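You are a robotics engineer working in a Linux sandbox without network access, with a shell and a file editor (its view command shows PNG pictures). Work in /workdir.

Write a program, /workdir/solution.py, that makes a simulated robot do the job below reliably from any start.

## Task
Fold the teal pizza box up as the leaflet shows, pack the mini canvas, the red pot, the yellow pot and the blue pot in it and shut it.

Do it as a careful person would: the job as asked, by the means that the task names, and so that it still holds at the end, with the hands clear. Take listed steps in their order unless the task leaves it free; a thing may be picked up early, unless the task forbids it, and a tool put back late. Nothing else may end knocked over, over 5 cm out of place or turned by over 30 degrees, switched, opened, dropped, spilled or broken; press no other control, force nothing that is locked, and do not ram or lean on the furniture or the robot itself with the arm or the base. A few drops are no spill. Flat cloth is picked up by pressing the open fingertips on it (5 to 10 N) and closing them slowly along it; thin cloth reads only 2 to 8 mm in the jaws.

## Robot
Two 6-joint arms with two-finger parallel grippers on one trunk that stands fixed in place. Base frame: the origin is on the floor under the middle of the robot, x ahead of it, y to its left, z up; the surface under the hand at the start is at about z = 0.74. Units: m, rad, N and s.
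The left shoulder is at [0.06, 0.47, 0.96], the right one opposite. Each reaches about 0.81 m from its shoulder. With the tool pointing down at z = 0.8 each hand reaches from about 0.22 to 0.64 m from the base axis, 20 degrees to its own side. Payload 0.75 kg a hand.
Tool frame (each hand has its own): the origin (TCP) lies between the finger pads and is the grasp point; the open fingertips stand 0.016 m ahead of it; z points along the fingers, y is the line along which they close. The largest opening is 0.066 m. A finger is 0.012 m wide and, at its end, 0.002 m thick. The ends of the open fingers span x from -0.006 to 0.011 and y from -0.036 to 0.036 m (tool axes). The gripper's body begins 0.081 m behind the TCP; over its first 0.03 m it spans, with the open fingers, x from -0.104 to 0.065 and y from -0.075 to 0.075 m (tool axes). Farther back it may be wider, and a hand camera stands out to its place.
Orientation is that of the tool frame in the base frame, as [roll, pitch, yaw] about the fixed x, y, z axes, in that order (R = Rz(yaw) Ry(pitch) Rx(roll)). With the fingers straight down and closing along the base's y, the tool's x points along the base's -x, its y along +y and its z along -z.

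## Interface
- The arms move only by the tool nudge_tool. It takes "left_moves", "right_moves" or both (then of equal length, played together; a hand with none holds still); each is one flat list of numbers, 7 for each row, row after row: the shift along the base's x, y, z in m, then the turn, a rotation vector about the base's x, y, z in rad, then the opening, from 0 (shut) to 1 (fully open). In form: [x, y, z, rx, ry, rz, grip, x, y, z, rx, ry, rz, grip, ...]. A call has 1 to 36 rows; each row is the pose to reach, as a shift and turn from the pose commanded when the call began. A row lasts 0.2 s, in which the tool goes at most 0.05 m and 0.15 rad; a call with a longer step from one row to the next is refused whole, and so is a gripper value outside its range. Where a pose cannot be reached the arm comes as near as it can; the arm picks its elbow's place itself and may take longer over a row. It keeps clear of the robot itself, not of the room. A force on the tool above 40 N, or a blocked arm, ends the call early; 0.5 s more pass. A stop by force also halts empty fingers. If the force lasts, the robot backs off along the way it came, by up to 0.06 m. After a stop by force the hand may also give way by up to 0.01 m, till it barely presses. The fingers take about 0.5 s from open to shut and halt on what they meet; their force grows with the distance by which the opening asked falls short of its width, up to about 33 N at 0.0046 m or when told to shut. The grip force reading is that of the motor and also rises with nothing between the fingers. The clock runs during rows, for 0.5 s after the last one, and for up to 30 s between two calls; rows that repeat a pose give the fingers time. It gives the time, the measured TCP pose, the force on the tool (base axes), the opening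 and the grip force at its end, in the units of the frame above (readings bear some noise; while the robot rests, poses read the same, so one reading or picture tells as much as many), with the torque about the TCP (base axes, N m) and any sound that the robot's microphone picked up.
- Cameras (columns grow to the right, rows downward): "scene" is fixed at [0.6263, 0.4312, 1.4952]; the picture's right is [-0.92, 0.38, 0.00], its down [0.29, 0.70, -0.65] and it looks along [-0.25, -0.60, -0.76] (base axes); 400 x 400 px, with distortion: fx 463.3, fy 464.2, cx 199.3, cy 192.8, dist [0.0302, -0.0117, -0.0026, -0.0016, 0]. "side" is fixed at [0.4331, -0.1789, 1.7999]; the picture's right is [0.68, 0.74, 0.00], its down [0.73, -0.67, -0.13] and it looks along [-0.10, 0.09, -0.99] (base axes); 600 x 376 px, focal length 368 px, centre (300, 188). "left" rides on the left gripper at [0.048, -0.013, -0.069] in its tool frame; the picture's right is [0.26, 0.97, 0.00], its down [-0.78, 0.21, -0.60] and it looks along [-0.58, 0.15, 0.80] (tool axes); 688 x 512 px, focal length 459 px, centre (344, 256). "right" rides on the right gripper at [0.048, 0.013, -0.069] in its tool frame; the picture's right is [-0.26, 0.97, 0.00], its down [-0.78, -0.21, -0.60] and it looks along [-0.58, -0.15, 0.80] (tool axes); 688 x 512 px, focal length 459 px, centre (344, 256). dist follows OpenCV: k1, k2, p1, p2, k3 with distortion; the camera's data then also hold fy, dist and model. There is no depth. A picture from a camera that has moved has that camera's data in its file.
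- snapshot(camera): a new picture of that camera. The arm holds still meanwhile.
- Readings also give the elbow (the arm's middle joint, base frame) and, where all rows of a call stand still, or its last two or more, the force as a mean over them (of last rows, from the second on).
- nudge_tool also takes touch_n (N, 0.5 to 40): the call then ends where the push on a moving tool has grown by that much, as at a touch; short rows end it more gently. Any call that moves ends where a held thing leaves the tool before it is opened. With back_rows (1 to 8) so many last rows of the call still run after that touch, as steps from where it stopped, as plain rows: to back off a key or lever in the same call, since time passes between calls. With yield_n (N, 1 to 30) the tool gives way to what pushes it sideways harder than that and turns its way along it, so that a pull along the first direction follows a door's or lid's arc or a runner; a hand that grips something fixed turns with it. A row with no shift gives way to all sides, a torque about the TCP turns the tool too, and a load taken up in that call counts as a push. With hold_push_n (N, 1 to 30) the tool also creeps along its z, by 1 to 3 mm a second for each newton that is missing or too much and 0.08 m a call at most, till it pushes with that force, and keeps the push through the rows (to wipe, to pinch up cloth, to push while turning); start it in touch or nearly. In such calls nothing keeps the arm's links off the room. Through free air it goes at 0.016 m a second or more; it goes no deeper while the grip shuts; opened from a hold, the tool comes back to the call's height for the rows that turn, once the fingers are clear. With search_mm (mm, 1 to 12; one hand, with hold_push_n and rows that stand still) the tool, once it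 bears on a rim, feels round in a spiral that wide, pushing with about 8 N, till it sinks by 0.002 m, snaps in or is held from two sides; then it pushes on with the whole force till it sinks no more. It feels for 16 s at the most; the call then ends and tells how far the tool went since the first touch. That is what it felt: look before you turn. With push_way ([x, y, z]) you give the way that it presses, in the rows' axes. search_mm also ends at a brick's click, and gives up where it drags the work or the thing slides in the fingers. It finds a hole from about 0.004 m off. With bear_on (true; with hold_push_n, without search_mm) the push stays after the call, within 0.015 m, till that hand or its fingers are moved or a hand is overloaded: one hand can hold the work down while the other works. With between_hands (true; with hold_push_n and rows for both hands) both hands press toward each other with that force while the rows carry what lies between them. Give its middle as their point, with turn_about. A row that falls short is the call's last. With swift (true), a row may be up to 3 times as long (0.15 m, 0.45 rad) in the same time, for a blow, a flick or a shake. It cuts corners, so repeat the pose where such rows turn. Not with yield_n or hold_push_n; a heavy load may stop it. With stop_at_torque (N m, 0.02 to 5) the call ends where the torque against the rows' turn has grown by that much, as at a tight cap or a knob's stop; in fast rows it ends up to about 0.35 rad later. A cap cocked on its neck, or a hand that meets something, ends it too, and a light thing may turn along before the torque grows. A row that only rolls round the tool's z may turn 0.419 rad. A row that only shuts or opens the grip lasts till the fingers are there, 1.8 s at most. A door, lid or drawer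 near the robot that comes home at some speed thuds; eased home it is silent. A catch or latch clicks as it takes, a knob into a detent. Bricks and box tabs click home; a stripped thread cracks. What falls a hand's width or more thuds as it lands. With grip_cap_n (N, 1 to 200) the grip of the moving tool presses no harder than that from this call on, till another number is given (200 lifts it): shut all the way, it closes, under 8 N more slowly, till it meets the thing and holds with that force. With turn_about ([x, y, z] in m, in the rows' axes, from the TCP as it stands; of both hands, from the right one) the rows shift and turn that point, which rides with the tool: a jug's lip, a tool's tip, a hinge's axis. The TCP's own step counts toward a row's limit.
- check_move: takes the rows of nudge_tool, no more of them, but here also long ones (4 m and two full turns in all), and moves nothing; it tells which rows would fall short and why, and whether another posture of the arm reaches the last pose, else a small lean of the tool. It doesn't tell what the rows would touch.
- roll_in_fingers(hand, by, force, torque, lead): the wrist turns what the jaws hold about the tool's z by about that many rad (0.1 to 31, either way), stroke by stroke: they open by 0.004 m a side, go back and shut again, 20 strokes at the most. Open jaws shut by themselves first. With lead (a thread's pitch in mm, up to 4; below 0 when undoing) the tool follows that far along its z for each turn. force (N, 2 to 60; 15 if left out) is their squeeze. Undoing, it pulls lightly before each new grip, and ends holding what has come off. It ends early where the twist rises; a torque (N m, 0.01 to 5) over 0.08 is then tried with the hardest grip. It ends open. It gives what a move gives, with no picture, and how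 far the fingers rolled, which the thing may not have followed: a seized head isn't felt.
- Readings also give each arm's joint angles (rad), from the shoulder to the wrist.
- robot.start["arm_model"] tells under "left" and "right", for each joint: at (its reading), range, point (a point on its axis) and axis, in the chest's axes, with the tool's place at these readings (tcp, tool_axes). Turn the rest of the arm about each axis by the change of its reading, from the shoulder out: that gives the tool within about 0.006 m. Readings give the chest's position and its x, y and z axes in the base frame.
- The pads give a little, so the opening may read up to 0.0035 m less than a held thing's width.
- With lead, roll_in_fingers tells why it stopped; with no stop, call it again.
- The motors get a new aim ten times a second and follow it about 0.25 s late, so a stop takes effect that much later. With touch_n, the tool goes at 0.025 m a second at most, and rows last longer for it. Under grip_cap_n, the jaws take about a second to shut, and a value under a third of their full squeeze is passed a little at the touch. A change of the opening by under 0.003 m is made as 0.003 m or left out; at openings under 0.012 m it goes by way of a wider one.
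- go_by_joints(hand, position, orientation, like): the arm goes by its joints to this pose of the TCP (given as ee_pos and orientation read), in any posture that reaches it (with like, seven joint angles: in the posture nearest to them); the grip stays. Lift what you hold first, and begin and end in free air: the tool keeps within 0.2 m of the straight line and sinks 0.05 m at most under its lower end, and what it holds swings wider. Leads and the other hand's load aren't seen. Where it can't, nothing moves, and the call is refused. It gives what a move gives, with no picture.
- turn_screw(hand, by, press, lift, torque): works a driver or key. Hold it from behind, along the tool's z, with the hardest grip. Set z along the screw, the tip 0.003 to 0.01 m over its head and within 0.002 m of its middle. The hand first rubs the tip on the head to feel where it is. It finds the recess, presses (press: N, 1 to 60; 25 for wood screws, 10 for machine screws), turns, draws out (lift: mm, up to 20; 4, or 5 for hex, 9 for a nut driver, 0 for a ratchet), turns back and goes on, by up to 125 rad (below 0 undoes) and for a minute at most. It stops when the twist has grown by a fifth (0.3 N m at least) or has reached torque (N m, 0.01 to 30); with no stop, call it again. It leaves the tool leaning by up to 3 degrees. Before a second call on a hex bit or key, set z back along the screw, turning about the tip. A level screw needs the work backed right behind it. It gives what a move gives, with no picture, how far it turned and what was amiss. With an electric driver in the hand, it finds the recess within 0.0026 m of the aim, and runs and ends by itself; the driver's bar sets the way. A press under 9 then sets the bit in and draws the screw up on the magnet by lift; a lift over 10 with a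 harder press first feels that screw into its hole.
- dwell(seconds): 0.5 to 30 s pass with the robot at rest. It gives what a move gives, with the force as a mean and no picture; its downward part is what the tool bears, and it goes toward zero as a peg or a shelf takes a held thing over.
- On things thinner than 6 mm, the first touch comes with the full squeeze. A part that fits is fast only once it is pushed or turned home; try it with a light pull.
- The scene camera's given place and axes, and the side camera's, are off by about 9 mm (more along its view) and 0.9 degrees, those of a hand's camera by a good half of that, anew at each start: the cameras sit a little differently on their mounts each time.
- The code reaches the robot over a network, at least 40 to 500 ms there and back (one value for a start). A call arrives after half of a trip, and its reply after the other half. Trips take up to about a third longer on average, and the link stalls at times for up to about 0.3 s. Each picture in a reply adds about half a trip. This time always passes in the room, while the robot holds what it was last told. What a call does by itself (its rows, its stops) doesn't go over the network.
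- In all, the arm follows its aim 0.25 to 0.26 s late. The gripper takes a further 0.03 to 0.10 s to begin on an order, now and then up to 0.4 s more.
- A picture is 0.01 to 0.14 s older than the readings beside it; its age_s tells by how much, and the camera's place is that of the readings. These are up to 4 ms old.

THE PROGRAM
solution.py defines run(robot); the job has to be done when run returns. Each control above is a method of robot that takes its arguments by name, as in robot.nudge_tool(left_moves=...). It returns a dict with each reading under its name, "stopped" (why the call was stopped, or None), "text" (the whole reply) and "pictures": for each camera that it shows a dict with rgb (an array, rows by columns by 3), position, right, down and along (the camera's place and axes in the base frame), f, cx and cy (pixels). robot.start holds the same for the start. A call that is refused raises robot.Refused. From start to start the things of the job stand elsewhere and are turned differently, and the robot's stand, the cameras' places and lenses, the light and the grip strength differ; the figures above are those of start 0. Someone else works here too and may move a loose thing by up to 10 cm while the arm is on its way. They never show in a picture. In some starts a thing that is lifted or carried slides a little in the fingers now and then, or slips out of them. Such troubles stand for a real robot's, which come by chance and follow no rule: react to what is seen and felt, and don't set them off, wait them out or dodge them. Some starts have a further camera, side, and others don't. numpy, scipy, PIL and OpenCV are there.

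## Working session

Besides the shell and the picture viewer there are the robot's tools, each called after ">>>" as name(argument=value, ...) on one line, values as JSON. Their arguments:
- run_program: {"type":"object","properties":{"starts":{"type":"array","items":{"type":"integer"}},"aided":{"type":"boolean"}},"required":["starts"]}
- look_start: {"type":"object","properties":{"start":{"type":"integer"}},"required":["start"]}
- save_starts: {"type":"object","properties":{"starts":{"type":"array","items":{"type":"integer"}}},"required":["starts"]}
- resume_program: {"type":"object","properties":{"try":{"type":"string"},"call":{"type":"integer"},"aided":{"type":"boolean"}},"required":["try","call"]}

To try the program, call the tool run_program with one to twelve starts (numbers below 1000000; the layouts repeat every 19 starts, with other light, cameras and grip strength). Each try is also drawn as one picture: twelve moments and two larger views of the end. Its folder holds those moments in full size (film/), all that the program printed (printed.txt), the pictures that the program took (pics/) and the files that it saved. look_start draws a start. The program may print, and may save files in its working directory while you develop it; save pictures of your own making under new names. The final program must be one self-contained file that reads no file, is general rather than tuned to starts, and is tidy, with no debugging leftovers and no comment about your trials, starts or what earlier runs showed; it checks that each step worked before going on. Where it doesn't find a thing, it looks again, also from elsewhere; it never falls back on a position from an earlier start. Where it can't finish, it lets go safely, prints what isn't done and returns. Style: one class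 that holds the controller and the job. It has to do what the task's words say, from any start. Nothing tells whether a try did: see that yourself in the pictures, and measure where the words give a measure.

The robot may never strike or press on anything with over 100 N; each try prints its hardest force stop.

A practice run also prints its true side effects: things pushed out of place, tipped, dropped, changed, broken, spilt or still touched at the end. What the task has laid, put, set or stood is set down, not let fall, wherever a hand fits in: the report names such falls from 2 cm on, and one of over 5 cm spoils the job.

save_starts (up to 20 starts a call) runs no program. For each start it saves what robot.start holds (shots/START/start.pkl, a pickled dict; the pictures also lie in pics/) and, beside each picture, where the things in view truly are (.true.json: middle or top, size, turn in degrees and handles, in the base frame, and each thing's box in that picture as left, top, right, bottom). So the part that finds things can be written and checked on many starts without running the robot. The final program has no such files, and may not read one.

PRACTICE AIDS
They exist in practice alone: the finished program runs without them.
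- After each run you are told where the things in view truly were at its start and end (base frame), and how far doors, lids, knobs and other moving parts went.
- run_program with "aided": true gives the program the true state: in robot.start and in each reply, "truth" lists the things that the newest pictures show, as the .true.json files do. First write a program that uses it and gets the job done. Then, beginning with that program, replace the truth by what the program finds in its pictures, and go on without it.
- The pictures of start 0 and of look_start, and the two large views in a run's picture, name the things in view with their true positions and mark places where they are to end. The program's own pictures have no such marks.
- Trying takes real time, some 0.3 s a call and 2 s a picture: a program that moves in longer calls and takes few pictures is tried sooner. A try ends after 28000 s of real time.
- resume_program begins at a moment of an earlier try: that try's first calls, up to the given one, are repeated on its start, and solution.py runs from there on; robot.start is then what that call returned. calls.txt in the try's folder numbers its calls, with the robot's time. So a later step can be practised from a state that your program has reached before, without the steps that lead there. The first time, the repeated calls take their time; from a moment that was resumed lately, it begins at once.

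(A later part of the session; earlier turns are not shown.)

```bash
cd /workdir && sed -n 1460,1822p solution.py; python -m pyflakes solution.py 2>&1 | head
```

```text
    def clamp(self, hand, aim, name, thickness, force):
        """Shut the jaws on a panel and make sure that it is between them."""
        self.move(hand, aim._replace(opening=0), wait=4, grip_cap_n=force)
        if not 0.9 < self.width(hand) < thickness + 3:
            raise Setback(f'the {name} is not in the jaws')

    def lift_side(self, name):
        """Work a flat side up: one fingertip stays on the base while the other lifts its edge.

        The edge slips off a fingertip at a steep roll, but the crease keeps a little of every
        lift, so that each grip is deeper than the last, until the jaws can shut on the side.
        """
        hand, outward = 'right', PANELS[name].outward
        inner = outward * (SIDE_HINGE - 7) + Y * (55 - 15 * outward[0])
        level, wide = 9.0, 65.0

        def aim(roll, span, grip=None, push=20, height=4.5, yaw=0):
            turn = spin(Z, yaw) @ tool(-90, roll, bearing(-outward))
            lever = 14 * turn[:3, 2] - np.sign(turn[:3, 1] @ outward) * turn[:3, 1] * span / 2
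            torque = np.clip((roll - level - 1.5) / 4, 0, 1) * np.cross(lever, -push * Z)
            return self.finger_at(inner + height * Z, turn, -outward, span, grip and max(grip, 0),
                                  force=-push * Z, torque=torque)

        def arc(start, end, *spans, **load):
            return [aim(roll, *spans, **load) for roll in np.linspace(start, end, int(abs(end - start) / 5) + 2)[1:]]

        def tipping():
            return self.reading[f'{hand}_torque'] @ self.frame[:3, :3] @ np.cross(Z, outward)

        roll, risen, slips = -1.5, max(self.angle(name), 0), 0
        self.suspicions = [{name: 25}, {name: 50}]
        self.make_room(hand, carry(self.frame, inner))
        self.glide(hand, aim(roll, wide, push=0, height=80))
        self.move(hand, aim(roll, wide, push=0, height=12))
        self.settle(hand)
        self.move(hand, aim(roll, wide, push=2, height=5), aim(roll, wide), step=6)
        while tipping() < 0 and roll < 4:
            roll += 1.5
            self.move(hand, aim(roll, wide))
        while tipping() > -0.15 and roll > -4:
            roll -= 0.7
            self.move(hand, aim(roll, wide))
        level, lifts = roll + 0.4, int(np.interp(risen, (3, 12), (0, 5)))
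        for _ in range(16):
            roll, span = max(level + 1.2, -2) if risen > 3 else level, 8.5 + WALL * cos(risen)
            self.move(hand, aim(roll, wide), aim(roll, span, span - 9), wait=2, grip_cap_n=10 if risen < 15 else 15)
            for _ in range(3):
                if self.squeeze(hand) <= 6:
                    self.move(hand, aim(roll, self.width(hand) - 3, self.width(hand) - 9), wait=2)
            span = self.width(hand)
            inset = span - WALL * cos(risen)
            if lifts and risen < 12 and inset < 3:
                self.move(hand, aim(roll, span, wide), aim(roll, wide), aim(roll, wide, push=0, height=8))
                inner = inner - outward * (6 - inset)
                self.move(hand, aim(roll, wide, push=0, height=8), aim(roll, wide, push=2, height=5), aim(roll, wide))
                continue
            gain = 3 if risen > 24 else 0
            while gain > 2.5 and span >= 8:
                self.move(hand, aim(roll, span - 1, span - 9, yaw=7), aim(roll, span - 3, span - 12, yaw=-7),
                          aim(roll, span - 4, span - 12), turn=8)
                gain, span = span - self.width(hand), self.width(hand)
            if span < 8:
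                break
            top = (9, 12, 14, 18, 26, 46)[min(lifts, 5)]
            parts = np.linspace(0, 1, top // 5 + 2)[1:]
            spans = span - 7 * (1 - cos(top)) * parts ** 2
            self.move(hand, *(aim(roll + top * part, now, now - 9) for part, now in zip(parts, spans)), turn=4.6)
            if self.squeeze(hand) > 3 or (risen > 24 and self.width(hand) < span - 12):
                rest, span = max(risen, 0.57 * (risen + 1.1 * top - 12)), self.width(hand)
                back, risen, lifts = roll + rest - risen + 2.5, rest, lifts + 1
                self.move(hand, *arc(roll + top, back, span, span - 9),
                          *(aim(back, now, push=12) for now in np.linspace(span, wide, 4)[1:]),
                          *arc(back, level + 1, wide))
            else:
                risen, lifts, slips = max(risen - 2, 0), max(lifts - 1, 0), slips + 1
                self.move(hand, *[aim(roll + top, span, wide, push=12)] * 2,
                          *arc(roll + top, roll + 8, span, wide, push=12),
                          aim(roll + 8, wide), *arc(roll + 8, level + 1, wide))
                if slips >= 3 and risen < 3:
                    break
        if span >= 8:
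            self.rise(hand, 90)
            return self.expect({name: risen}, 3 + risen / 4)
        level, inner = -5, outward * (SIDE_HINGE - HALF_CARD) + inner * Y
        self.move(hand, *arc(1, 46, 3, 0, push=6))
        self.move(hand, *arc(46, 0, 3, 0, push=4))
        self.move(hand, aim(0, 45, push=0, height=9))
        self.rise(hand, 90)
        self.expect({name: 62}, 8)
        self.suspicions = []

    def tip_over(self, name):
        """Crease a side that stays flat: hold it down and tip the blank up by the other side."""
        x = PANELS[name].outward[0]
        holder = 'left' if x > 0 else 'right'
        hand = OTHER[holder]

        def aim(tilt, opening=0, lift=0):
            grip = shift((-x * (SIDE_HINGE + 3), 55 * x, 22 + lift)) @ tool(-90 * x, 25, 90 * x)
            return self.at(np.zeros(3), about(x * SIDE_HINGE * X, x * Y, tilt) @ grip, opening)

        self.park(hand)
        self.hold(holder, x * (SIDE_HINGE + 34), -65 * x, tool(90 * x), 0)
        self.glide(hand, aim(0, OPEN, 80))
        self.move(hand, aim(0, OPEN))
        self.clamp(hand, aim(0), 'upright side', 3, 25)
        self.arms[hand].unload = aim(0)
        self.move(hand, aim(9), aim(18), aim(26), step=12)
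        self.pause(6)
        self.move(hand, aim(14))
        self.release(holder)
        self.move(hand, aim(7), aim(0), aim(0, OPEN), step=12, wait=1)
        self.arms[hand].unload = None
        self.rise(hand, 110)
        self.expect({name: 12}, 5)

    def set_side(self, name):
        """Push a raised side far over with one finger, so that it springs back to upright.

        The finger slides toward the crease as it pushes, so that friction holds the blank back.
        """
        hand, outward = 'right', PANELS[name].outward
        press = 7 if name == 'right side' else 10

        def aim(angle, push=0, press=0, room=0):
            along, normal = outward * cos(angle) + Z * sin(angle), Z * cos(angle) - outward * sin(angle)
            reach = np.interp(angle, (65, 100, 152), (38, 43, 37))
            point = (outward * (SIDE_HINGE + (WALL - reach) * max(cos(angle), 0)) + 25 * Y + HALF_CARD * Z
                     + reach * along - (2 + room) * normal)
            return self.finger_at(point, tool(-90), outward, OPEN, force=push * normal - press * Z)

        start = aim(np.clip(self.angle(name) - 7, 45, 70), room=8)
        self.glide(hand, start._replace(pose=shift(70 * Z) @ start.pose))
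        self.move(hand, start)
        self.settle(hand)
        self.move(hand, *(aim(angle, np.interp(angle, (65, 110), (0, 3)), np.interp(angle, (127, 152), (0, press)))
                          for angle in np.linspace(65, 152, 8)), step=15, wait=2)
        self.pause(9)
        self.move(hand, *(aim(angle, np.interp(angle, (85, 125), (0, 3))) for angle in (135, 118, 101, 85)),
                  aim(70, room=5), step=20)
        self.rise(hand, 100)
        self.expect({name: 87}, 6)
        self.expect({name.replace('side', end): -14 for end in ('front ear', 'back ear')}, 6)

    def fold_sides(self):
        sides = ('left side', 'right side')
        for turn, name in enumerate(sides * 2):
            if self.angle(name) < 45:
                x = PANELS[name].outward[0] * 90
                sights = ('right', x, 40, -135, 150), ('right', x, -30, -90, 90)
                self.slide_blank()
                self.inspect(*sights)
                if turn >= 2 and self.angle(name) < 5 and max(map(self.angle, sides)) > 45:
                    self.tip_over(name)
                    self.disturb(4, 2)
                    self.inspect(*sights)
                self.lift_side(name)
                self.disturb(5, 2)
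        self.inspect(('right', 0, 0, -90, 170), ('left', 0, -60, 120, 170))
        if min(map(self.angle, sides)) < 40:
            raise Setback('a side has not come up')
        self.park('right')
        self.hold('left', 0, -172, tool(90, 25, 270))
        for name in sides:
            if self.angle(name) < 82:
                self.set_side(name)
        self.release('left')
        self.disturb(3, 1)
        self.inspect(('right', 0, 0, -90, 170), ('left', 0, -60, 120, 170))
        if min(map(self.angle, sides)) < 80:
            raise Setback('a side does not stay upright')

    def on_panel(self, name, grip, angles):
        """Where a pose on a panel of the flat blank gets to, with some creases at other angles."""
        state = self.mean.copy()
        for crease, angle in angles.items():
            state[CREASE[crease]] = angle
        return panel_poses(state)[list(PANELS).index(name)] @ grip

    def fold_ear(self, hand, name, leans):
        """Clamp an ear from above and swing it far round, so that it springs back to square."""
        side = PANELS[name].parent
        x, y = PANELS[side].outward[0], PANELS[name].outward[1]

        def aim(angle, opening, lift=0):
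            pointing = -x * X * cos(lean) + y * Y * sin(lean)
            grip = jaws((x * (SIDE_HINGE + 32), y * (EAR_HINGE + 42), 0), pointing, y * Z)
            return Aim(shift(lift * Z) @ self.on_panel(name, grip, {side: 90, name: angle}), opening)

        for lean in leans:
            if self.reaches(hand, *(aim(angle, 0).pose for angle in range(0, 151, 25))):
                break
        start = max(self.angle(name), -12)
        self.glide(hand, aim(start, 58, 70))
        self.move(hand, aim(start, 58))
        self.settle(hand)
        self.clamp(hand, aim(start, 0), name, 3, 12)
        self.move(hand, *(aim(angle, 0) for angle in np.linspace(start, 150, 16)), turn=8)
        self.pause(7)
        held = self.width(hand) > 0.9
        self.move(hand, *(aim(angle, 0) for angle in np.linspace(150, 96, 7)), turn=8)
        self.move(hand, aim(96, 30), wait=1)
        self.rise(hand, 100)
        self.expect({name: 88 if held else 50}, 4 if held else 25)
        if not held:
            raise Setback(f'the {name} has slipped from the jaws')

    def side_grip(self, opening, tilt=0, lift=0, push=0):
        """The aim at which the right hand holds the blank by its near side, tipped up so far."""
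        tipped = about(-SIDE_HINGE * X, -Y, tilt) @ shift((SIDE_HINGE, 30, 18 + lift)) @ tool(90)
        return self.at(np.zeros(3), tipped, opening, force=-push * Z)

    def grab_side(self):
        self.park('left')
        self.glide('right', self.side_grip(45, lift=85))
        self.move('right', self.side_grip(45))
        self.settle('right')
        self.clamp('right', self.side_grip(0), 'right side', 3, 25)
        self.arms['right'].busy, self.arms['right'].unload = True, self.side_grip(0)

    def drop_side(self):
        self.move('right', self.side_grip(0), self.side_grip(30), wait=1)
        self.arms['right'].unload = None
        self.release('right')

    def place_for_front(self):
        """Slide the blank by its near side to where the front is folded."""
        def placed(distance, turn):
            lack = self.box_place() - FOR_FRONT
            return length(lack[:2]) < distance and abs(wrap(lack[2])) < turn

        for _ in range(3):
            if not placed(10, 3):
                self.grab_side()
                self.frame, self.arms['right'].unload = laid(FOR_FRONT), None
                self.move('right', self.side_grip(0), step=10, turn=2)
                self.settle('right')
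                self.mean[PLACE] = FOR_FRONT
                self.disturb(5, 3)
                self.drop_side()
            self.inspect(('right', 0, 60, -120, 140), ('left', -50, -100, 150, 150), ('left', 40, -100, 90, 110))
            if placed(12, 4):
                return

    def fold_front_ears(self):
        ears = ('right front ear', 'left front ear')
        self.place_for_front()
        self.park('left')
        self.hold('right', 0, 120, tool(-90, 30, 90))
        for name in ears:
            if self.angle(name) < 78:
                self.fold_ear('left', name, (0, 4, 8, 12))
        self.release('right')
        self.disturb(3, 1)
        self.inspect(('right', 0, 0, -120, 160), ('left', 0, -100, 120, 150))
        if min(map(self.angle, ears)) < 72:
            raise Setback('a front ear does not stay in')

    def raise_front_wall(self):
        """Tip the blank by a side, slide a finger under its front and push the wall upright."""
        def finger(reach, angle, lean):
            point = (60, -END_HINGE - reach * cos(angle), HALF_CARD + reach * sin(angle))
            return self.finger_at(point, tool(180, lean, 270), -Y, OPEN)

        self.grab_side()
        self.glide('left', finger(170, 30, 58))
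        self.move('left', finger(135, 11.5, 58))
        self.settle('left')
        self.move('right', self.side_grip(0, 9), self.side_grip(0, 18))
        self.move('left', finger(92, 17, 58), grip_cap_n=200)
        self.move('right', self.side_grip(0, 9), self.side_grip(0), self.side_grip(0, push=18))
        self.expect({'front wall': 48}, 6)
        self.suspicions = [{'front wall': 10}]
        sweep = (75, 30, 58), (60, 45, 58), (48, 65, 52), (44, 85, 48), (44, 93, 45)
        self.move('left', *(finger(*way) for way in sweep), step=12)
        self.pause(4)
        self.move('left', *(finger(*way) for way in ((44, 80, 48), (48, 55, 52), (60, 35, 58), (130, 25, 58))))
        self.drop_side()
        self.expect({'wall top': 1, 'inner wall': 1}, 2)
        self.disturb(5, 3)

    def curl_front_wall(self):
        """Push the wall top and the inner wall over with one finger, the other backing the wall.

        The finger keeps sliding toward the creases, so that the tabs stay clear of the floor.
        """
        def aim(y, height, lean, opening, push=0, press=0):
            return self.finger_at((0, y, height), tool(180, lean, 270), Y, opening, force=(0, push, -press))

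        self.glide('left', aim(-215, 105, 50, 40))
        self.move('left', aim(-195, 58, 50, 40))
        self.suspicions = [{'front wall': 50, 'wall top': top, 'inner wall': inner}
                           for top, inner in ((10, 5), (50, 55))]
        self.expect({'front wall': 90, 'wall top': 75, 'inner wall': 100}, 3)
        for way in ((-150, 72, 50, 50), (-110, 84, 52, 66, 1), (-72, 86, 48, 66, 2.5, 2), (-53, 78, 42, 54, 1.5, 3),
                    (-42, 60, 24, 55, 0.5, 4), (-49, 44, 10, 44, 1, 4), (-58, 30, 0, 35, 1, 3), (-67, 23, 0, 27, 0, 3),
                    (-73, 19, 0, 21, 0, 3)):
            self.move('left', aim(*way), step=12, grip_cap_n=200)

    def latch_front_wall(self):
        """Draw the doubled wall down between the jaws and press on its top till the tabs click."""
        def aim(y, height, opening, push=0):
            return self.at((0, y, height), tool(180), opening, force=-push * Z)

        def rock(height, lean, push=0):
            return self.finger_at((0, -93, height), tool(180, lean, 270), -Y, self.width('left'), 0, force=-push * Z)

        self.sounds = ''
        for _ in range(3):
            for height in (17, 14, 13, 13, 13, 13):
                self.move('left', rock(height, 0, 11), wait=2, step=5, grip_cap_n=7)
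                self.move('left', rock(height, 0), wait=3, grip_cap_n=24)
                if self.width('left') < 13:
                    break
                self.move('left', rock(height, 14), wait=2, turn=4)
                if self.width('left') < 14:
                    break
            if not 6 < self.width('left') < 15:
                raise Setback('the front wall is not in the jaws')
            self.move('left', aim(-87.5, 22, 0), wait=2)
            self.move('left', aim(-87.5, 18, 0, 10), aim(-87.5, 14, 0, 16), aim(-87.5, 11, 0, 16),
                      step=4, wait=2, grip_cap_n=14)
            if self.width('left') < 9.6:
                break
            self.move('left', aim(-87.5, 14, 0), aim(-87.5, 14, 20), aim(-87.5, 25, 20))
        self.move('left', aim(-87.5, 12, 0), aim(-87.5, 12, 30), wait=2)
        self.move('left', aim(-87.5, 75, 30))
        self.release('right')
        self.move('right', self.at((0, 170, 110), tool(-90, 30, 90)))
        self.move('left', aim(-85.5, 75, 0), aim(-85.5, 62, 0), wait=1)
        self.settle('left')
        self.move('left', aim(-85.5, 54, 0, 3), aim(-85.5, 54, 0, 20), step=4, wait=3)
        self.move('left', aim(-85.5, 56, 0), aim(-85.5, 100, 0))
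        self.disturb(3, 1)
        if 'click' not in self.sounds:
            raise Setback('the tabs have not clicked')
        self.suspicions = []
        self.expect({'front wall': 89.5, 'wall top': 89, 'inner wall': 90.5}, 1)
        self.expect({f'{side} {part}': 89.5 for side in SIDE for part in ('side', 'front ear')}, 1)

    def fold_front_wall(self):
        self.inspect(('right', 40, 0, -120, 140), ('left', 20, -120, 140, 150))
        if self.angle('front wall') < 30:
            self.raise_front_wall()
            self.inspect(('right', 0, 0, -120, 160), ('left', 0, -120, 150, 150))
        if self.angle('front wall') < 30:
            raise Setback('the front wall has not come up')
        self.park('left')
        self.hold('right', 0, 55, tool(-90, 30, 90))
        if self.angle('front wall') < 80:
            self.curl_front_wall()
        else:
            self.glide('left', self.front_grip(50, lift=75))
            self.move('left', self.front_grip(50))
        self.latch_front_wall()

    def front_grip(self, opening, push=0, lift=0):
        """The aim at which the left hand holds the box by its front wall."""
        return self.at((self.front_x, -88, 22 + lift), tool(180), opening, force=-push * Z)

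    def grab_front(self, x=0):
        self.front_x = x
        self.glide('left', self.front_grip(40, lift=75))
python3.13: No module named pyflakes
```

```bash
cd /workdir && for s in 1036 1037 1038 1039 1040 1041 1042 1043 1044 1045 1046 1047; do echo "$s: $(grep go_by_joints runs/099_start$s/calls.txt | awk '{printf "%s(%ds) ",$1,$2}') | dwell: $(grep dwell runs/099_start$s/calls.txt | awk '{printf "%d ",$2}')"; done; grep -v "nudge_tool$\|snapshot$\|dwell$\|go_by_joints$" runs/099_start1036/calls.txt | head
```

```text
1036: 2(1s) 5(5s) 216(341s) 259(414s) 264(419s) 291(459s) 297(466s) 467(811s) 469(814s)  | dwell: 497 517 618 651 717 862 893 969 1012 1041 1083 1312 
1037: 2(2s) 5(6s) 133(252s) 138(259s) 168(308s) 170(312s) 225(421s) 231(430s)  | dwell: 465 487 601 636 712 871 906 990 1040 1070 1119 1391 
1038: 2(2s) 5(7s) 244(464s) 293(559s) 299(568s) 468(955s) 470(959s)  | dwell: 603 625 740 774 850 1010 1045 1131 1182 1212 1262 1597 
1039: 2(1s) 5(6s) 218(342s) 284(457s) 290(464s) 459(806s) 461(809s)  | dwell: 496 516 617 649 715 855 888 966 1009 1037 1079 1332 
1040: 2(2s) 5(5s) 203(365s) 252(454s) 258(461s) 426(818s) 428(822s)  | dwell: 493 515 619 651 721 869 902 981 1026 1055 1100 1389 
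1041: 2(1s) 5(5s)  | dwell: 350 370 472 504 573 715 746 825 869 896 938 1179 
1042: 2(1s) 5(5s) 161(248s) 209(329s) 215(336s) 384(674s) 386(677s)  | dwell: 367 387 487 520 586 723 754 828 870 898 940 1177 
1043: 2(1s) 5(4s) 133(218s) 178(292s) 184(299s) 352(635s) 354(638s)  | dwell: 331 351 448 479 544 684 715 791 833 859 900 1124 
1044: 2(2s) 5(6s) 136(264s) 187(362s) 355(745s) 357(748s)  | dwell: 397 419 532 566 642 799 834 919 968 998 1045 1314 
1045: 2(2s) 5(7s) 231(457s) 237(466s) 407(861s) 409(865s)  | dwell: 501 524 641 675 752 917 951 1041 1091 1121 1170 1467 
1046: 2(2s) 5(6s) 127(233s) 174(323s) 180(331s) 357(710s) 359(713s)  | dwell: 363 384 495 528 600 762 796 875 922 951 996 1246 
1047: 2(1s) 5(5s) 178(290s) 234(389s) 402(734s) 404(737s)  | dwell: 420 440 541 573 641 783 815 890 934 961 1004 1237 
```

>>> run_program(starts=[1048,1049,1050,1051,1052,1053,1054,1055,1056,1057,1058,1059])

```text
start 1048: the program ran to its end; ended at 1353 s after 737 calls; force stops 0; side effects: none; picture: runs/100_start1048/film.png
truly, at the start (base frame, m): teal pizza box middle [0.294, -0.192, 0.741], turned 119.0 degrees; mini canvas middle [0.527, 0.007, 0.749], turned -178.0 degrees; teal pizza box inside top [0.293, -0.192, 0.743], turned 119.0 degrees; red pot middle [0.323, 0.09, 0.75], turned -92.0 degrees; yellow pot middle [0.575, -0.098, 0.75], turned 10.0 degrees; blue pot middle [0.437, 0.189, 0.75], turned 14.0 degrees; teal pizza box left side middle [0.348, -0.29, 0.741], turned to 0.0 degrees (shut 90.0, open 0.0); teal pizza box left front ear middle [0.451, -0.233, 0.741], turned to -0.0 degrees (shut 90.0, open 0.0); teal pizza box right front ear middle [0.343, -0.037, 0.741], turned to -0.0 degrees (shut 90.0, open 0.0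); leaflet middle [0.557, -0.502, 0.873], turned -140.0 degrees; teal pizza box left back ear middle [0.246, -0.346, 0.741], turned to 0.0 degrees (shut 90.0, open 0.0); teal pizza box front wall middle [0.397, -0.135, 0.741], turned to -0.0 degrees (shut 90.0, open 0.0); teal pizza box wall top middle [0.422, -0.121, 0.741], turned to -0.0 degrees (shut 90.0, open 0.0); teal pizza box inner wall middle [0.447, -0.107, 0.741], turned to 0.0 degrees (shut 90.0, open 0.0); teal pizza box right side middle [0.24, -0.093, 0.741], turned to 0.0 degrees (shut 90.0, open 0.0); teal pizza box back wall middle [0.192, -0.248, 0.741], turned to -0.0 degrees (shut 90.0, open 0.0)
truly, at the end (base frame, m): teal pizza box middle [0.395, -0.012, 0.741], turned 165.0 degrees; mini canvas middle [0.362, -0.03, 0.752], turned 166.0 degrees; yellow pot middle [0.438, 0.014, 0.753], turned 48.0 degrees; blue pot middle [0.369, 0.038, 0.753], turned -55.0 degrees; teal pizza box back wall middle [0.37, -0.101, 0.767], turned to 87.7 degrees (shut 90.0, open 0.0); teal pizza box right front ear middle [0.363, 0.088, 0.767], turned to 89.6 degrees (shut 90.0, open 0.0); teal pizza box wall top middle [0.418, 0.073, 0.793], turned to 85.9 degrees (shut 90.0, open 0.0); teal pizza box left back ear middle [0.427, -0.113, 0.767], turned to 89.5 degrees (shut 90.0, open 0.0); teal pizza box front wall middle [0.419, 0.076, 0.767], turned to 89.5 degrees (shut 90.0, open 0.0); teal pizza box inner wall middle [0.417, 0.07, 0.768], turned to 93.3 degrees (shut 90.0, open 0.0); teal pizza box lid flap middle [0.416, 0.065, 0.765], turned to 85.3 degrees (shut 90.0, open 0.0); teal pizza box lid middle [0.393, -0.019, 0.789], turned to 94.5 degrees (shut 90.0, open 0.0); teal pizza box right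 side middle [0.311, 0.011, 0.767], turned to 89.7 degrees (shut 90.0, open 0.0); teal pizza box right lid wing middle [0.314, 0.005, 0.769], turned to 88.9 degrees (shut 90.0, open 0.0); teal pizza box left front ear middle [0.473, 0.058, 0.767], turned to 89.6 degrees (shut 90.0, open 0.0); teal pizza box left lid wing middle [0.473, -0.038, 0.769], turned to 90.0 degrees (shut 90.0, open 0.0)
truly, parts that move: teal pizza box left side turns from 90 (shut) to 0 (open) degrees: 0 at the start, -0.1 to 146.8 on the way, 89.7 at the end; teal pizza box left front ear turns from 90 (shut) to 0 (open) degrees: -0 at the start, -24.5 to 149.9 on the way, 89.6 at the end; teal pizza box right front ear turns from 90 (shut) to 0 (open) degrees: -0 at the start, -54.1 to 148.9 on the way, 89.6 at the end; teal pizza box left back ear turns from 90 (shut) to 0 (open) degrees: 0 at the start, -24.8 to 147.8 on the way, 89.5 at the end; teal pizza box front wall turns from 90 (shut) to 0 (open) degrees: -0 at the start, -0.1 to 90.6 on the way, 89.5 at the end; teal pizza box wall top turns from 90 (shut) to 0 (open) degrees: -0 at the start, -0.5 to 98.3 on the way, 85.9 at the end; teal pizza box inner wall turns from 90 (shut) to 0 (open) degrees: 0 at the start, 0 to 110 on the way, 93.3 at the end; teal pizza box right side turns from 90 (shut) to 0 (open) degrees: 0 at the start, 0 to 155.4 on the way, 89.7 at the end
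The box is folded, packed and shut.

start 1049: the program ran to its end; ended at 1159 s after 653 calls; force stops 0; side effects: none; picture: runs/100_start1049/film.png
truly, at the start (base frame, m): teal pizza box middle [0.495, -0.113, 0.741], turned 179.0 degrees; mini canvas middle [0.603, 0.3, 0.749], turned -88.0 degrees; teal pizza box inside top [0.495, -0.115, 0.743], turned 179.0 degrees; red pot middle [0.546, 0.208, 0.75], turned 152.0 degrees; yellow pot middle [0.446, 0.249, 0.75], turned 116.0 degrees; blue pot middle [0.395, 0.387, 0.75], turned 5.0 degrees; teal pizza box right side middle [0.383, -0.111, 0.741], turned to 0.0 degrees (shut 90.0, open 0.0); teal pizza box right front ear middle [0.386, 0.006, 0.741], turned to -0.0 degrees (shut 90.0, open 0.0); teal pizza box right back ear middle [0.381, -0.228, 0.741], turned to 0.0 degrees (shut 90.0, open 0.0); teal pizza box front wall middle [0.498, 0.004, 0.741], turned to -0.0 degrees (shut 90.0, open 0.0); teal pizza box wall top middle [0.498, 0.033, 0.741], turned to -0.0 degrees (shut 90.0, open 0.0); teal pizza box inner wall middle [0.499, 0.061, 0.741], turned to 0.0 degrees (shut 90.0, open 0.0); teal pizza box back wall middle [0.493, -0.231, 0.741], turned to -0.0 degrees (shut 90.0, open 0.0); teal pizza box left side middle [0.608, -0.116, 0.741], turned to 0.0 degrees (shut 90.0, open 0.0); teal pizza box left front ear middle [0.61, 0.002, 0.741], turned to -0.0 degrees (shut 90.0, open 0.0); teal pizza box right lid wing middle [0.389, -0.344, 0.741], turned to 0.0 degrees (shut 90.0, open 0.0)
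truly, at the end (base frame, m): teal pizza box middle [0.394, -0.009, 0.741], turned 165.0 degrees; mini canvas middle [0.36, -0.029, 0.752], turned 165.0 degrees; teal pizza box inside top [0.394, -0.01, 0.743], turned 165.0 degrees; red pot middle [0.421, -0.051, 0.753], turned 90.0 degrees; yellow pot middle [0.437, 0.019, 0.753], turned 41.0 degrees; blue pot middle [0.372, 0.042, 0.753], turned -87.0 degrees; teal pizza box back wall middle [0.37, -0.098, 0.767], turned to 87.7 degrees (shut 90.0, open 0.0); teal pizza box right front ear middle [0.362, 0.092, 0.767], turned to 89.6 degrees (shut 90.0, open 0.0); teal pizza box right back ear middle [0.315, -0.079, 0.767], turned to 89.5 degrees (shut 90.0, open 0.0); teal pizza box wall top middle [0.417, 0.077, 0.793], turned to 88.8 degrees (shut 90.0, open 0.0); teal pizza box left back ear middle [0.427, -0.109, 0.767], turned to 89.5 degrees (shut 90.0, open 0.0); teal pizza box front wall middle [0.418, 0.08, 0.767], turned to 89.4 degrees (shut 90.0, open 0.0); teal pizza box inner wall middle [0.416, 0.073, 0.768], turned to 90.4 degrees (shut 90.0, open 0.0); teal pizza box lid flap middle [0.415, 0.069, 0.765], turned to 85.2 degrees (shut 90.0, open 0.0); teal pizza box lid middle [0.392, -0.016, 0.789], turned to 94.5 degrees (shut 90.0, open 0.0); teal pizza box right side middle [0.31, 0.014, 0.767], turned to 89.6 degrees (shut 90.0, open 0.0)
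truly, parts that move: teal pizza box right side turns from 90 (shut) to 0 (open) degrees: 0 at the start, 0 to 155.9 on the way, 89.6 at the end; teal pizza box right front ear turns from 90 (shut) to 0 (open) degrees: -0 at the start, -56 to 148.4 on the way, 89.6 at the end; teal pizza box right back ear turns from 90 (shut) to 0 (open) degrees: 0 at the start, -56.4 to 150.3 on the way, 89.5 at the end; teal pizza box front wall turns from 90 (shut) to 0 (open) degrees: -0 at the start, -0 to 90.6 on the way, 89.4 at the end; teal pizza box wall top turns from 90 (shut) to 0 (open) degrees: -0 at the start, -0.5 to 98.3 on the way, 88.8 at the end; teal pizza box inner wall turns from 90 (shut) to 0 (open) degrees: 0 at the start, 0 to 109.6 on the way, 90.4 at the end; teal pizza box back wall turns from 90 (shut) to 0 (open) degrees: -0 at the start, -1.3 to 90.5 on the way, 87.7 at the end; teal pizza box left side turns from 90 (shut) to 0 (open) degrees: 0 at the start, 0 to 146.8 on the way, 89.6 at the end
The box is folded, packed and shut.

start 1050: the program ran to its end; ended at 1286 s after 711 calls; force stops 0; side effects: none; picture: runs/100_start1050/film.png
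truly, at the start (base frame, m): teal pizza box middle [0.48, -0.018, 0.741], turned -160.0 degrees; mini canvas middle [0.558, 0.223, 0.749], turned -177.0 degrees; teal pizza box inside top [0.481, -0.019, 0.743], turned -160.0 degrees; red pot middle [0.631, 0.282, 0.75], turned 92.0 degrees; yellow pot middle [0.459, 0.271, 0.75], turned -7.0 degrees; blue pot middle [0.39, 0.257, 0.75], turned 52.0 degrees; teal pizza box inner wall middle [0.419, 0.146, 0.741], turned to 0.0 degrees (shut 90.0, open 0.0); teal pizza box wall top middle [0.429, 0.119, 0.741], turned to -0.0 degrees (shut 90.0, open 0.0); teal pizza box right side middle [0.375, -0.057, 0.741], turned to 0.0 degrees (shut 90.0, open 0.0); teal pizza box right front ear middle [0.334, 0.053, 0.741], turned to -0.0 degrees (shut 90.0, open 0.0); teal pizza box front wall middle [0.439, 0.092, 0.741], turned to -0.0 degrees (shut 90.0, open 0.0); teal pizza box left front ear middle [0.544, 0.132, 0.741], turned to -0.0 degrees (shut 90.0, open 0.0); teal pizza box right back ear middle [0.416, -0.166, 0.741], turned to 0.0 degrees (shut 90.0, open 0.0); teal pizza box back wall middle [0.521, -0.128, 0.741], turned to -0.0 degrees (shut 90.0, open 0.0); teal pizza box right lid wing middle [0.466, -0.271, 0.741], turned to 0.0 degrees (shut 90.0, open 0.0); teal pizza box left side middle [0.586, 0.022, 0.741], turned to 0.0 degrees (shut 90.0, open 0.0)
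truly, at the end (base frame, m): teal pizza box middle [0.391, -0.012, 0.741], turned 164.0 degrees; mini canvas middle [0.356, -0.033, 0.752], turned 166.0 degrees; teal pizza box inside top [0.391, -0.014, 0.743], turned 164.0 degrees; red pot middle [0.415, -0.054, 0.753], turned 20.0 degrees; yellow pot middle [0.431, 0.015, 0.753], turned -86.0 degrees; blue pot middle [0.367, 0.037, 0.753], turned -20.0 degrees; teal pizza box back wall middle [0.366, -0.101, 0.767], turned to 87.6 degrees (shut 90.0, open 0.0); teal pizza box right front ear middle [0.36, 0.089, 0.767], turned to 89.6 degrees (shut 90.0, open 0.0); teal pizza box right back ear middle [0.311, -0.082, 0.767], turned to 89.4 degrees (shut 90.0, open 0.0); teal pizza box left back ear middle [0.423, -0.113, 0.767], turned to 89.4 degrees (shut 90.0, open 0.0); teal pizza box wall top middle [0.415, 0.073, 0.793], turned to 86.8 degrees (shut 90.0, open 0.0); teal pizza box front wall middle [0.416, 0.076, 0.767], turned to 89.4 degrees (shut 90.0, open 0.0); teal pizza box inner wall middle [0.414, 0.07, 0.768], turned to 92.4 degrees (shut 90.0, open 0.0); teal pizza box lid flap middle [0.413, 0.065, 0.768], turned to 86.1 degrees (shut 90.0, open 0.0); teal pizza box lid middle [0.389, -0.019, 0.791], turned to 93.7 degrees (shut 90.0, open 0.0); teal pizza box right side middle [0.308, 0.011, 0.767], turned to 89.6 degrees (shut 90.0, open 0.0)
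truly, parts that move: teal pizza box inner wall turns from 90 (shut) to 0 (open) degrees: 0 at the start, 0 to 110 on the way, 92.4 at the end; teal pizza box wall top turns from 90 (shut) to 0 (open) degrees: -0 at the start, -0.4 to 98.3 on the way, 86.8 at the end; teal pizza box right side turns from 90 (shut) to 0 (open) degrees: 0 at the start, 0 to 151.3 on the way, 89.6 at the end; teal pizza box right front ear turns from 90 (shut) to 0 (open) degrees: -0 at the start, -39.5 to 150.1 on the way, 89.6 at the end; teal pizza box front wall turns from 90 (shut) to 0 (open) degrees: -0 at the start, -0.1 to 90.6 on the way, 89.4 at the end; teal pizza box left front ear turns from 90 (shut) to 0 (open) degrees: -0 at the start, -23.7 to 149.1 on the way, 89.6 at the end; teal pizza box right back ear turns from 90 (shut) to 0 (open) degrees: 0 at the start, -40 to 149.1 on the way, 89.4 at the end; teal pizza box back wall turns from 90 (shut) to 0 (open) degrees: -0 at the start, -0.5 to 90.5 on the way, 87.6 at the end
The box is folded, packed and shut.

start 1051: the program ran to its end; ended at 1350 s after 690 calls; force stops 0; side effects: none; picture: runs/100_start1051/film.png
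truly, at the start (base frame, m): teal pizza box middle [0.353, -0.101, 0.741], turned 156.0 degrees; mini canvas middle [0.607, 0.053, 0.749], turned -36.0 degrees; teal pizza box inside top [0.352, -0.102, 0.743], turned 156.0 degrees; red pot middle [0.4, 0.166, 0.75], turned -153.0 degrees; yellow pot middle [0.57, -0.175, 0.75], turned 171.0 degrees; blue pot middle [0.603, 0.168, 0.75], turned -156.0 degrees; teal pizza box left back ear middle [0.407, -0.253, 0.741], turned to 0.0 degrees (shut 90.0, open 0.0); teal pizza box back wall middle [0.304, -0.208, 0.741], turned to -0.0 degrees (shut 90.0, open 0.0); teal pizza box left side middle [0.455, -0.147, 0.741], turned to 0.0 degrees (shut 90.0, open 0.0); teal pizza box inner wall middle [0.425, 0.059, 0.741], turned to 0.0 degrees (shut 90.0, open 0.0); teal pizza box right front ear middle [0.299, 0.053, 0.741], turned to -0.0 degrees (shut 90.0, open 0.0); teal pizza box wall top middle [0.413, 0.033, 0.741], turned to -0.0 degrees (shut 90.0, open 0.0); teal pizza box front wall middle [0.401, 0.006, 0.741], turned to -0.0 degrees (shut 90.0, open 0.0); teal pizza box left lid wing middle [0.35, -0.355, 0.741], turned to 0.0 degrees (shut 90.0, open 0.0); teal pizza box lid middle [0.258, -0.31, 0.741], turned to 0.0 degrees (shut 90.0, open 0.0); teal pizza box right back ear middle [0.203, -0.161, 0.741], turned to 0.0 degrees (shut 90.0, open 0.0)
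truly, at the end (base frame, m): teal pizza box middle [0.394, -0.009, 0.741], turned 166.0 degrees; mini canvas middle [0.361, -0.031, 0.752], turned 167.0 degrees; teal pizza box inside top [0.394, -0.01, 0.743], turned 166.0 degrees; red pot middle [0.422, -0.05, 0.753], turned 158.0 degrees; yellow pot middle [0.436, 0.021, 0.753], turned -114.0 degrees; blue pot middle [0.372, 0.044, 0.753], turned 130.0 degrees; teal pizza box back wall middle [0.372, -0.099, 0.767], turned to 87.7 degrees (shut 90.0, open 0.0); teal pizza box right back ear middle [0.317, -0.081, 0.767], turned to 89.5 degrees (shut 90.0, open 0.0); teal pizza box right front ear middle [0.36, 0.091, 0.767], turned to 89.6 degrees (shut 90.0, open 0.0); teal pizza box left back ear middle [0.43, -0.109, 0.767], turned to 89.5 degrees (shut 90.0, open 0.0); teal pizza box wall top middle [0.415, 0.077, 0.793], turned to 89.7 degrees (shut 90.0, open 0.0); teal pizza box front wall middle [0.416, 0.08, 0.767], turned to 89.4 degrees (shut 90.0, open 0.0); teal pizza box inner wall middle [0.414, 0.073, 0.767], turned to 89.5 degrees (shut 90.0, open 0.0); teal pizza box lid flap middle [0.413, 0.069, 0.765], turned to 85.3 degrees (shut 90.0, open 0.0); teal pizza box lid middle [0.392, -0.016, 0.789], turned to 94.5 degrees (shut 90.0, open 0.0); teal pizza box right side middle [0.31, 0.012, 0.767], turned to 89.8 degrees (shut 90.0, open 0.0)
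truly, parts that move: teal pizza box left back ear turns from 90 (shut) to 0 (open) degrees: 0 at the start, -28.2 to 146.4 on the way, 89.5 at the end; teal pizza box back wall turns from 90 (shut) to 0 (open) degrees: -0 at the start, -0.7 to 90.5 on the way, 87.7 at the end; teal pizza box left side turns from 90 (shut) to 0 (open) degrees: 0 at the start, 0 to 148.3 on the way, 89.6 at the end; teal pizza box inner wall turns from 90 (shut) to 0 (open) degrees: 0 at the start, -0.1 to 108.7 on the way, 89.5 at the end; teal pizza box right front ear turns from 90 (shut) to 0 (open) degrees: -0 at the start, -36 to 149.9 on the way, 89.6 at the end; teal pizza box wall top turns from 90 (shut) to 0 (open) degrees: -0 at the start, -0.5 to 98.2 on the way, 89.7 at the end; teal pizza box front wall turns from 90 (shut) to 0 (open) degrees: -0 at the start, -0 to 90.6 on the way, 89.4 at the end; teal pizza box left lid wing turns from 90 (shut) to 0 (open) degrees: 0 at the start, 0 to 151.4 on the way, 89.4 at the end
The box is folded, packed and shut.

start 1052: the program ran to its end; ended at 1393 s after 743 calls; force stops 0; side effects: none; picture: runs/100_start1052/film.png
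truly, at the start (base frame, m): teal pizza box middle [0.433, -0.26, 0.741], turned 114.0 degrees; mini canvas middle [0.663, 0.163, 0.749], turned -10.0 degrees; teal pizza box inside top [0.431, -0.261, 0.743], turned 114.0 degrees; red pot middle [0.46, -0.037, 0.75], turned -37.0 degrees; yellow pot middle [0.548, -0.028, 0.75], turned 134.0 degrees; blue pot middle [0.361, -0.034, 0.75], turned -38.0 degrees; teal pizza box right back ear middle [0.281, -0.204, 0.741], turned to 0.0 degrees (shut 90.0, open 0.0); teal pizza box back wall middle [0.326, -0.307, 0.741], turned to -0.0 degrees (shut 90.0, open 0.0); teal pizza box right side middle [0.388, -0.158, 0.741], turned to 0.0 degrees (shut 90.0, open 0.0); teal pizza box right lid wing middle [0.179, -0.26, 0.741], turned to 0.0 degrees (shut 90.0, open 0.0); teal pizza box lid middle [0.223, -0.352, 0.741], turned to 0.0 degrees (shut 90.0, open 0.0); teal pizza box left back ear middle [0.371, -0.41, 0.741], turned to 0.0 degrees (shut 90.0, open 0.0); teal pizza box left side middle [0.478, -0.363, 0.741], turned to 0.0 degrees (shut 90.0, open 0.0); teal pizza box right front ear middle [0.496, -0.111, 0.741], turned to -0.0 degrees (shut 90.0, open 0.0); teal pizza box front wall middle [0.541, -0.214, 0.741], turned to -0.0 degrees (shut 90.0, open 0.0); teal pizza box wall top middle [0.567, -0.202, 0.741], turned to -0.0 degrees (shut 90.0, open 0.0)
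truly, at the end (base frame, m): teal pizza box middle [0.393, -0.009, 0.741], turned 165.0 degrees; mini canvas middle [0.358, -0.028, 0.752], turned -15.0 degrees; teal pizza box inside top [0.393, -0.011, 0.743], turned 165.0 degrees; red pot middle [0.418, -0.049, 0.753], turned -90.0 degrees; yellow pot middle [0.436, 0.022, 0.753], turned 74.0 degrees; blue pot middle [0.37, 0.044, 0.753], turned -84.0 degrees; teal pizza box back wall middle [0.369, -0.099, 0.767], turned to 87.7 degrees (shut 90.0, open 0.0); teal pizza box right front ear middle [0.361, 0.091, 0.767], turned to 89.6 degrees (shut 90.0, open 0.0); teal pizza box right back ear middle [0.314, -0.08, 0.767], turned to 89.5 degrees (shut 90.0, open 0.0); teal pizza box left back ear middle [0.426, -0.11, 0.767], turned to 89.5 degrees (shut 90.0, open 0.0); teal pizza box wall top middle [0.416, 0.076, 0.793], turned to 87.0 degrees (shut 90.0, open 0.0); teal pizza box front wall middle [0.417, 0.079, 0.767], turned to 89.4 degrees (shut 90.0, open 0.0); teal pizza box inner wall middle [0.415, 0.072, 0.768], turned to 92.2 degrees (shut 90.0, open 0.0); teal pizza box lid flap middle [0.414, 0.068, 0.765], turned to 85.3 degrees (shut 90.0, open 0.0); teal pizza box lid middle [0.391, -0.016, 0.789], turned to 94.5 degrees (shut 90.0, open 0.0); teal pizza box right side middle [0.31, 0.013, 0.767], turned to 90.3 degrees (shut 90.0, open 0.0)
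truly, parts that move: teal pizza box right back ear turns from 90 (shut) to 0 (open) degrees: 0 at the start, -28.3 to 149.5 on the way, 89.5 at the end; teal pizza box back wall turns from 90 (shut) to 0 (open) degrees: -0 at the start, -0.7 to 90.5 on the way, 87.7 at the end; teal pizza box right side turns from 90 (shut) to 0 (open) degrees: 0 at the start, -0.1 to 148.3 on the way, 90.3 at the end; teal pizza box right lid wing turns from 90 (shut) to 0 (open) degrees: 0 at the start, 0 to 153.1 on the way, 90.3 at the end; teal pizza box lid turns from 90 (shut) to 0 (open) degrees: 0 at the start, -1.9 to 94.5 on the way, 94.5 at the end; teal pizza box left back ear turns from 90 (shut) to 0 (open) degrees: 0 at the start, -25.2 to 148.4 on the way, 89.5 at the end; teal pizza box left side turns from 90 (shut) to 0 (open) degrees: 0 at the start, 0 to 147 on the way, 89.7 at the end; teal pizza box right front ear turns from 90 (shut) to 0 (open) degrees: -0 at the start, -27.9 to 149.7 on the way, 89.6 at the end
The box is folded, packed and shut.

start 1053: the program ran to its end; ended at 1493 s after 721 calls; force stops 0; side effects: none; picture: runs/100_start1053/film.png
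truly, at the start (base frame, m): teal pizza box middle [0.284, -0.119, 0.741], turned 160.0 degrees; mini canvas middle [0.531, 0.021, 0.749], turned 134.0 degrees; teal pizza box inside top [0.284, -0.121, 0.743], turned 160.0 degrees; red pot middle [0.41, 0.12, 0.75], turned 120.0 degrees; yellow pot middle [0.505, -0.145, 0.75], turned -156.0 degrees; blue pot middle [0.622, 0.143, 0.75], turned 11.0 degrees; teal pizza box inner wall middle [0.343, 0.046, 0.741], turned to 0.0 degrees (shut 90.0, open 0.0); teal pizza box wall top middle [0.333, 0.019, 0.741], turned to -0.0 degrees (shut 90.0, open 0.0); teal pizza box front wall middle [0.324, -0.008, 0.741], turned to -0.0 degrees (shut 90.0, open 0.0); teal pizza box right front ear middle [0.218, 0.029, 0.741], turned to -0.0 degrees (shut 90.0, open 0.0); teal pizza box left side middle [0.39, -0.156, 0.741], turned to 0.0 degrees (shut 90.0, open 0.0); teal pizza box left front ear middle [0.429, -0.046, 0.741], turned to -0.0 degrees (shut 90.0, open 0.0); teal pizza box back wall middle [0.245, -0.229, 0.741], turned to -0.0 degrees (shut 90.0, open 0.0); teal pizza box left back ear middle [0.351, -0.266, 0.741], turned to 0.0 degrees (shut 90.0, open 0.0); teal pizza box right side middle [0.179, -0.081, 0.741], turned to 0.0 degrees (shut 90.0, open 0.0); teal pizza box right back ear middle [0.14, -0.192, 0.741], turned to 0.0 degrees (shut 90.0, open 0.0)
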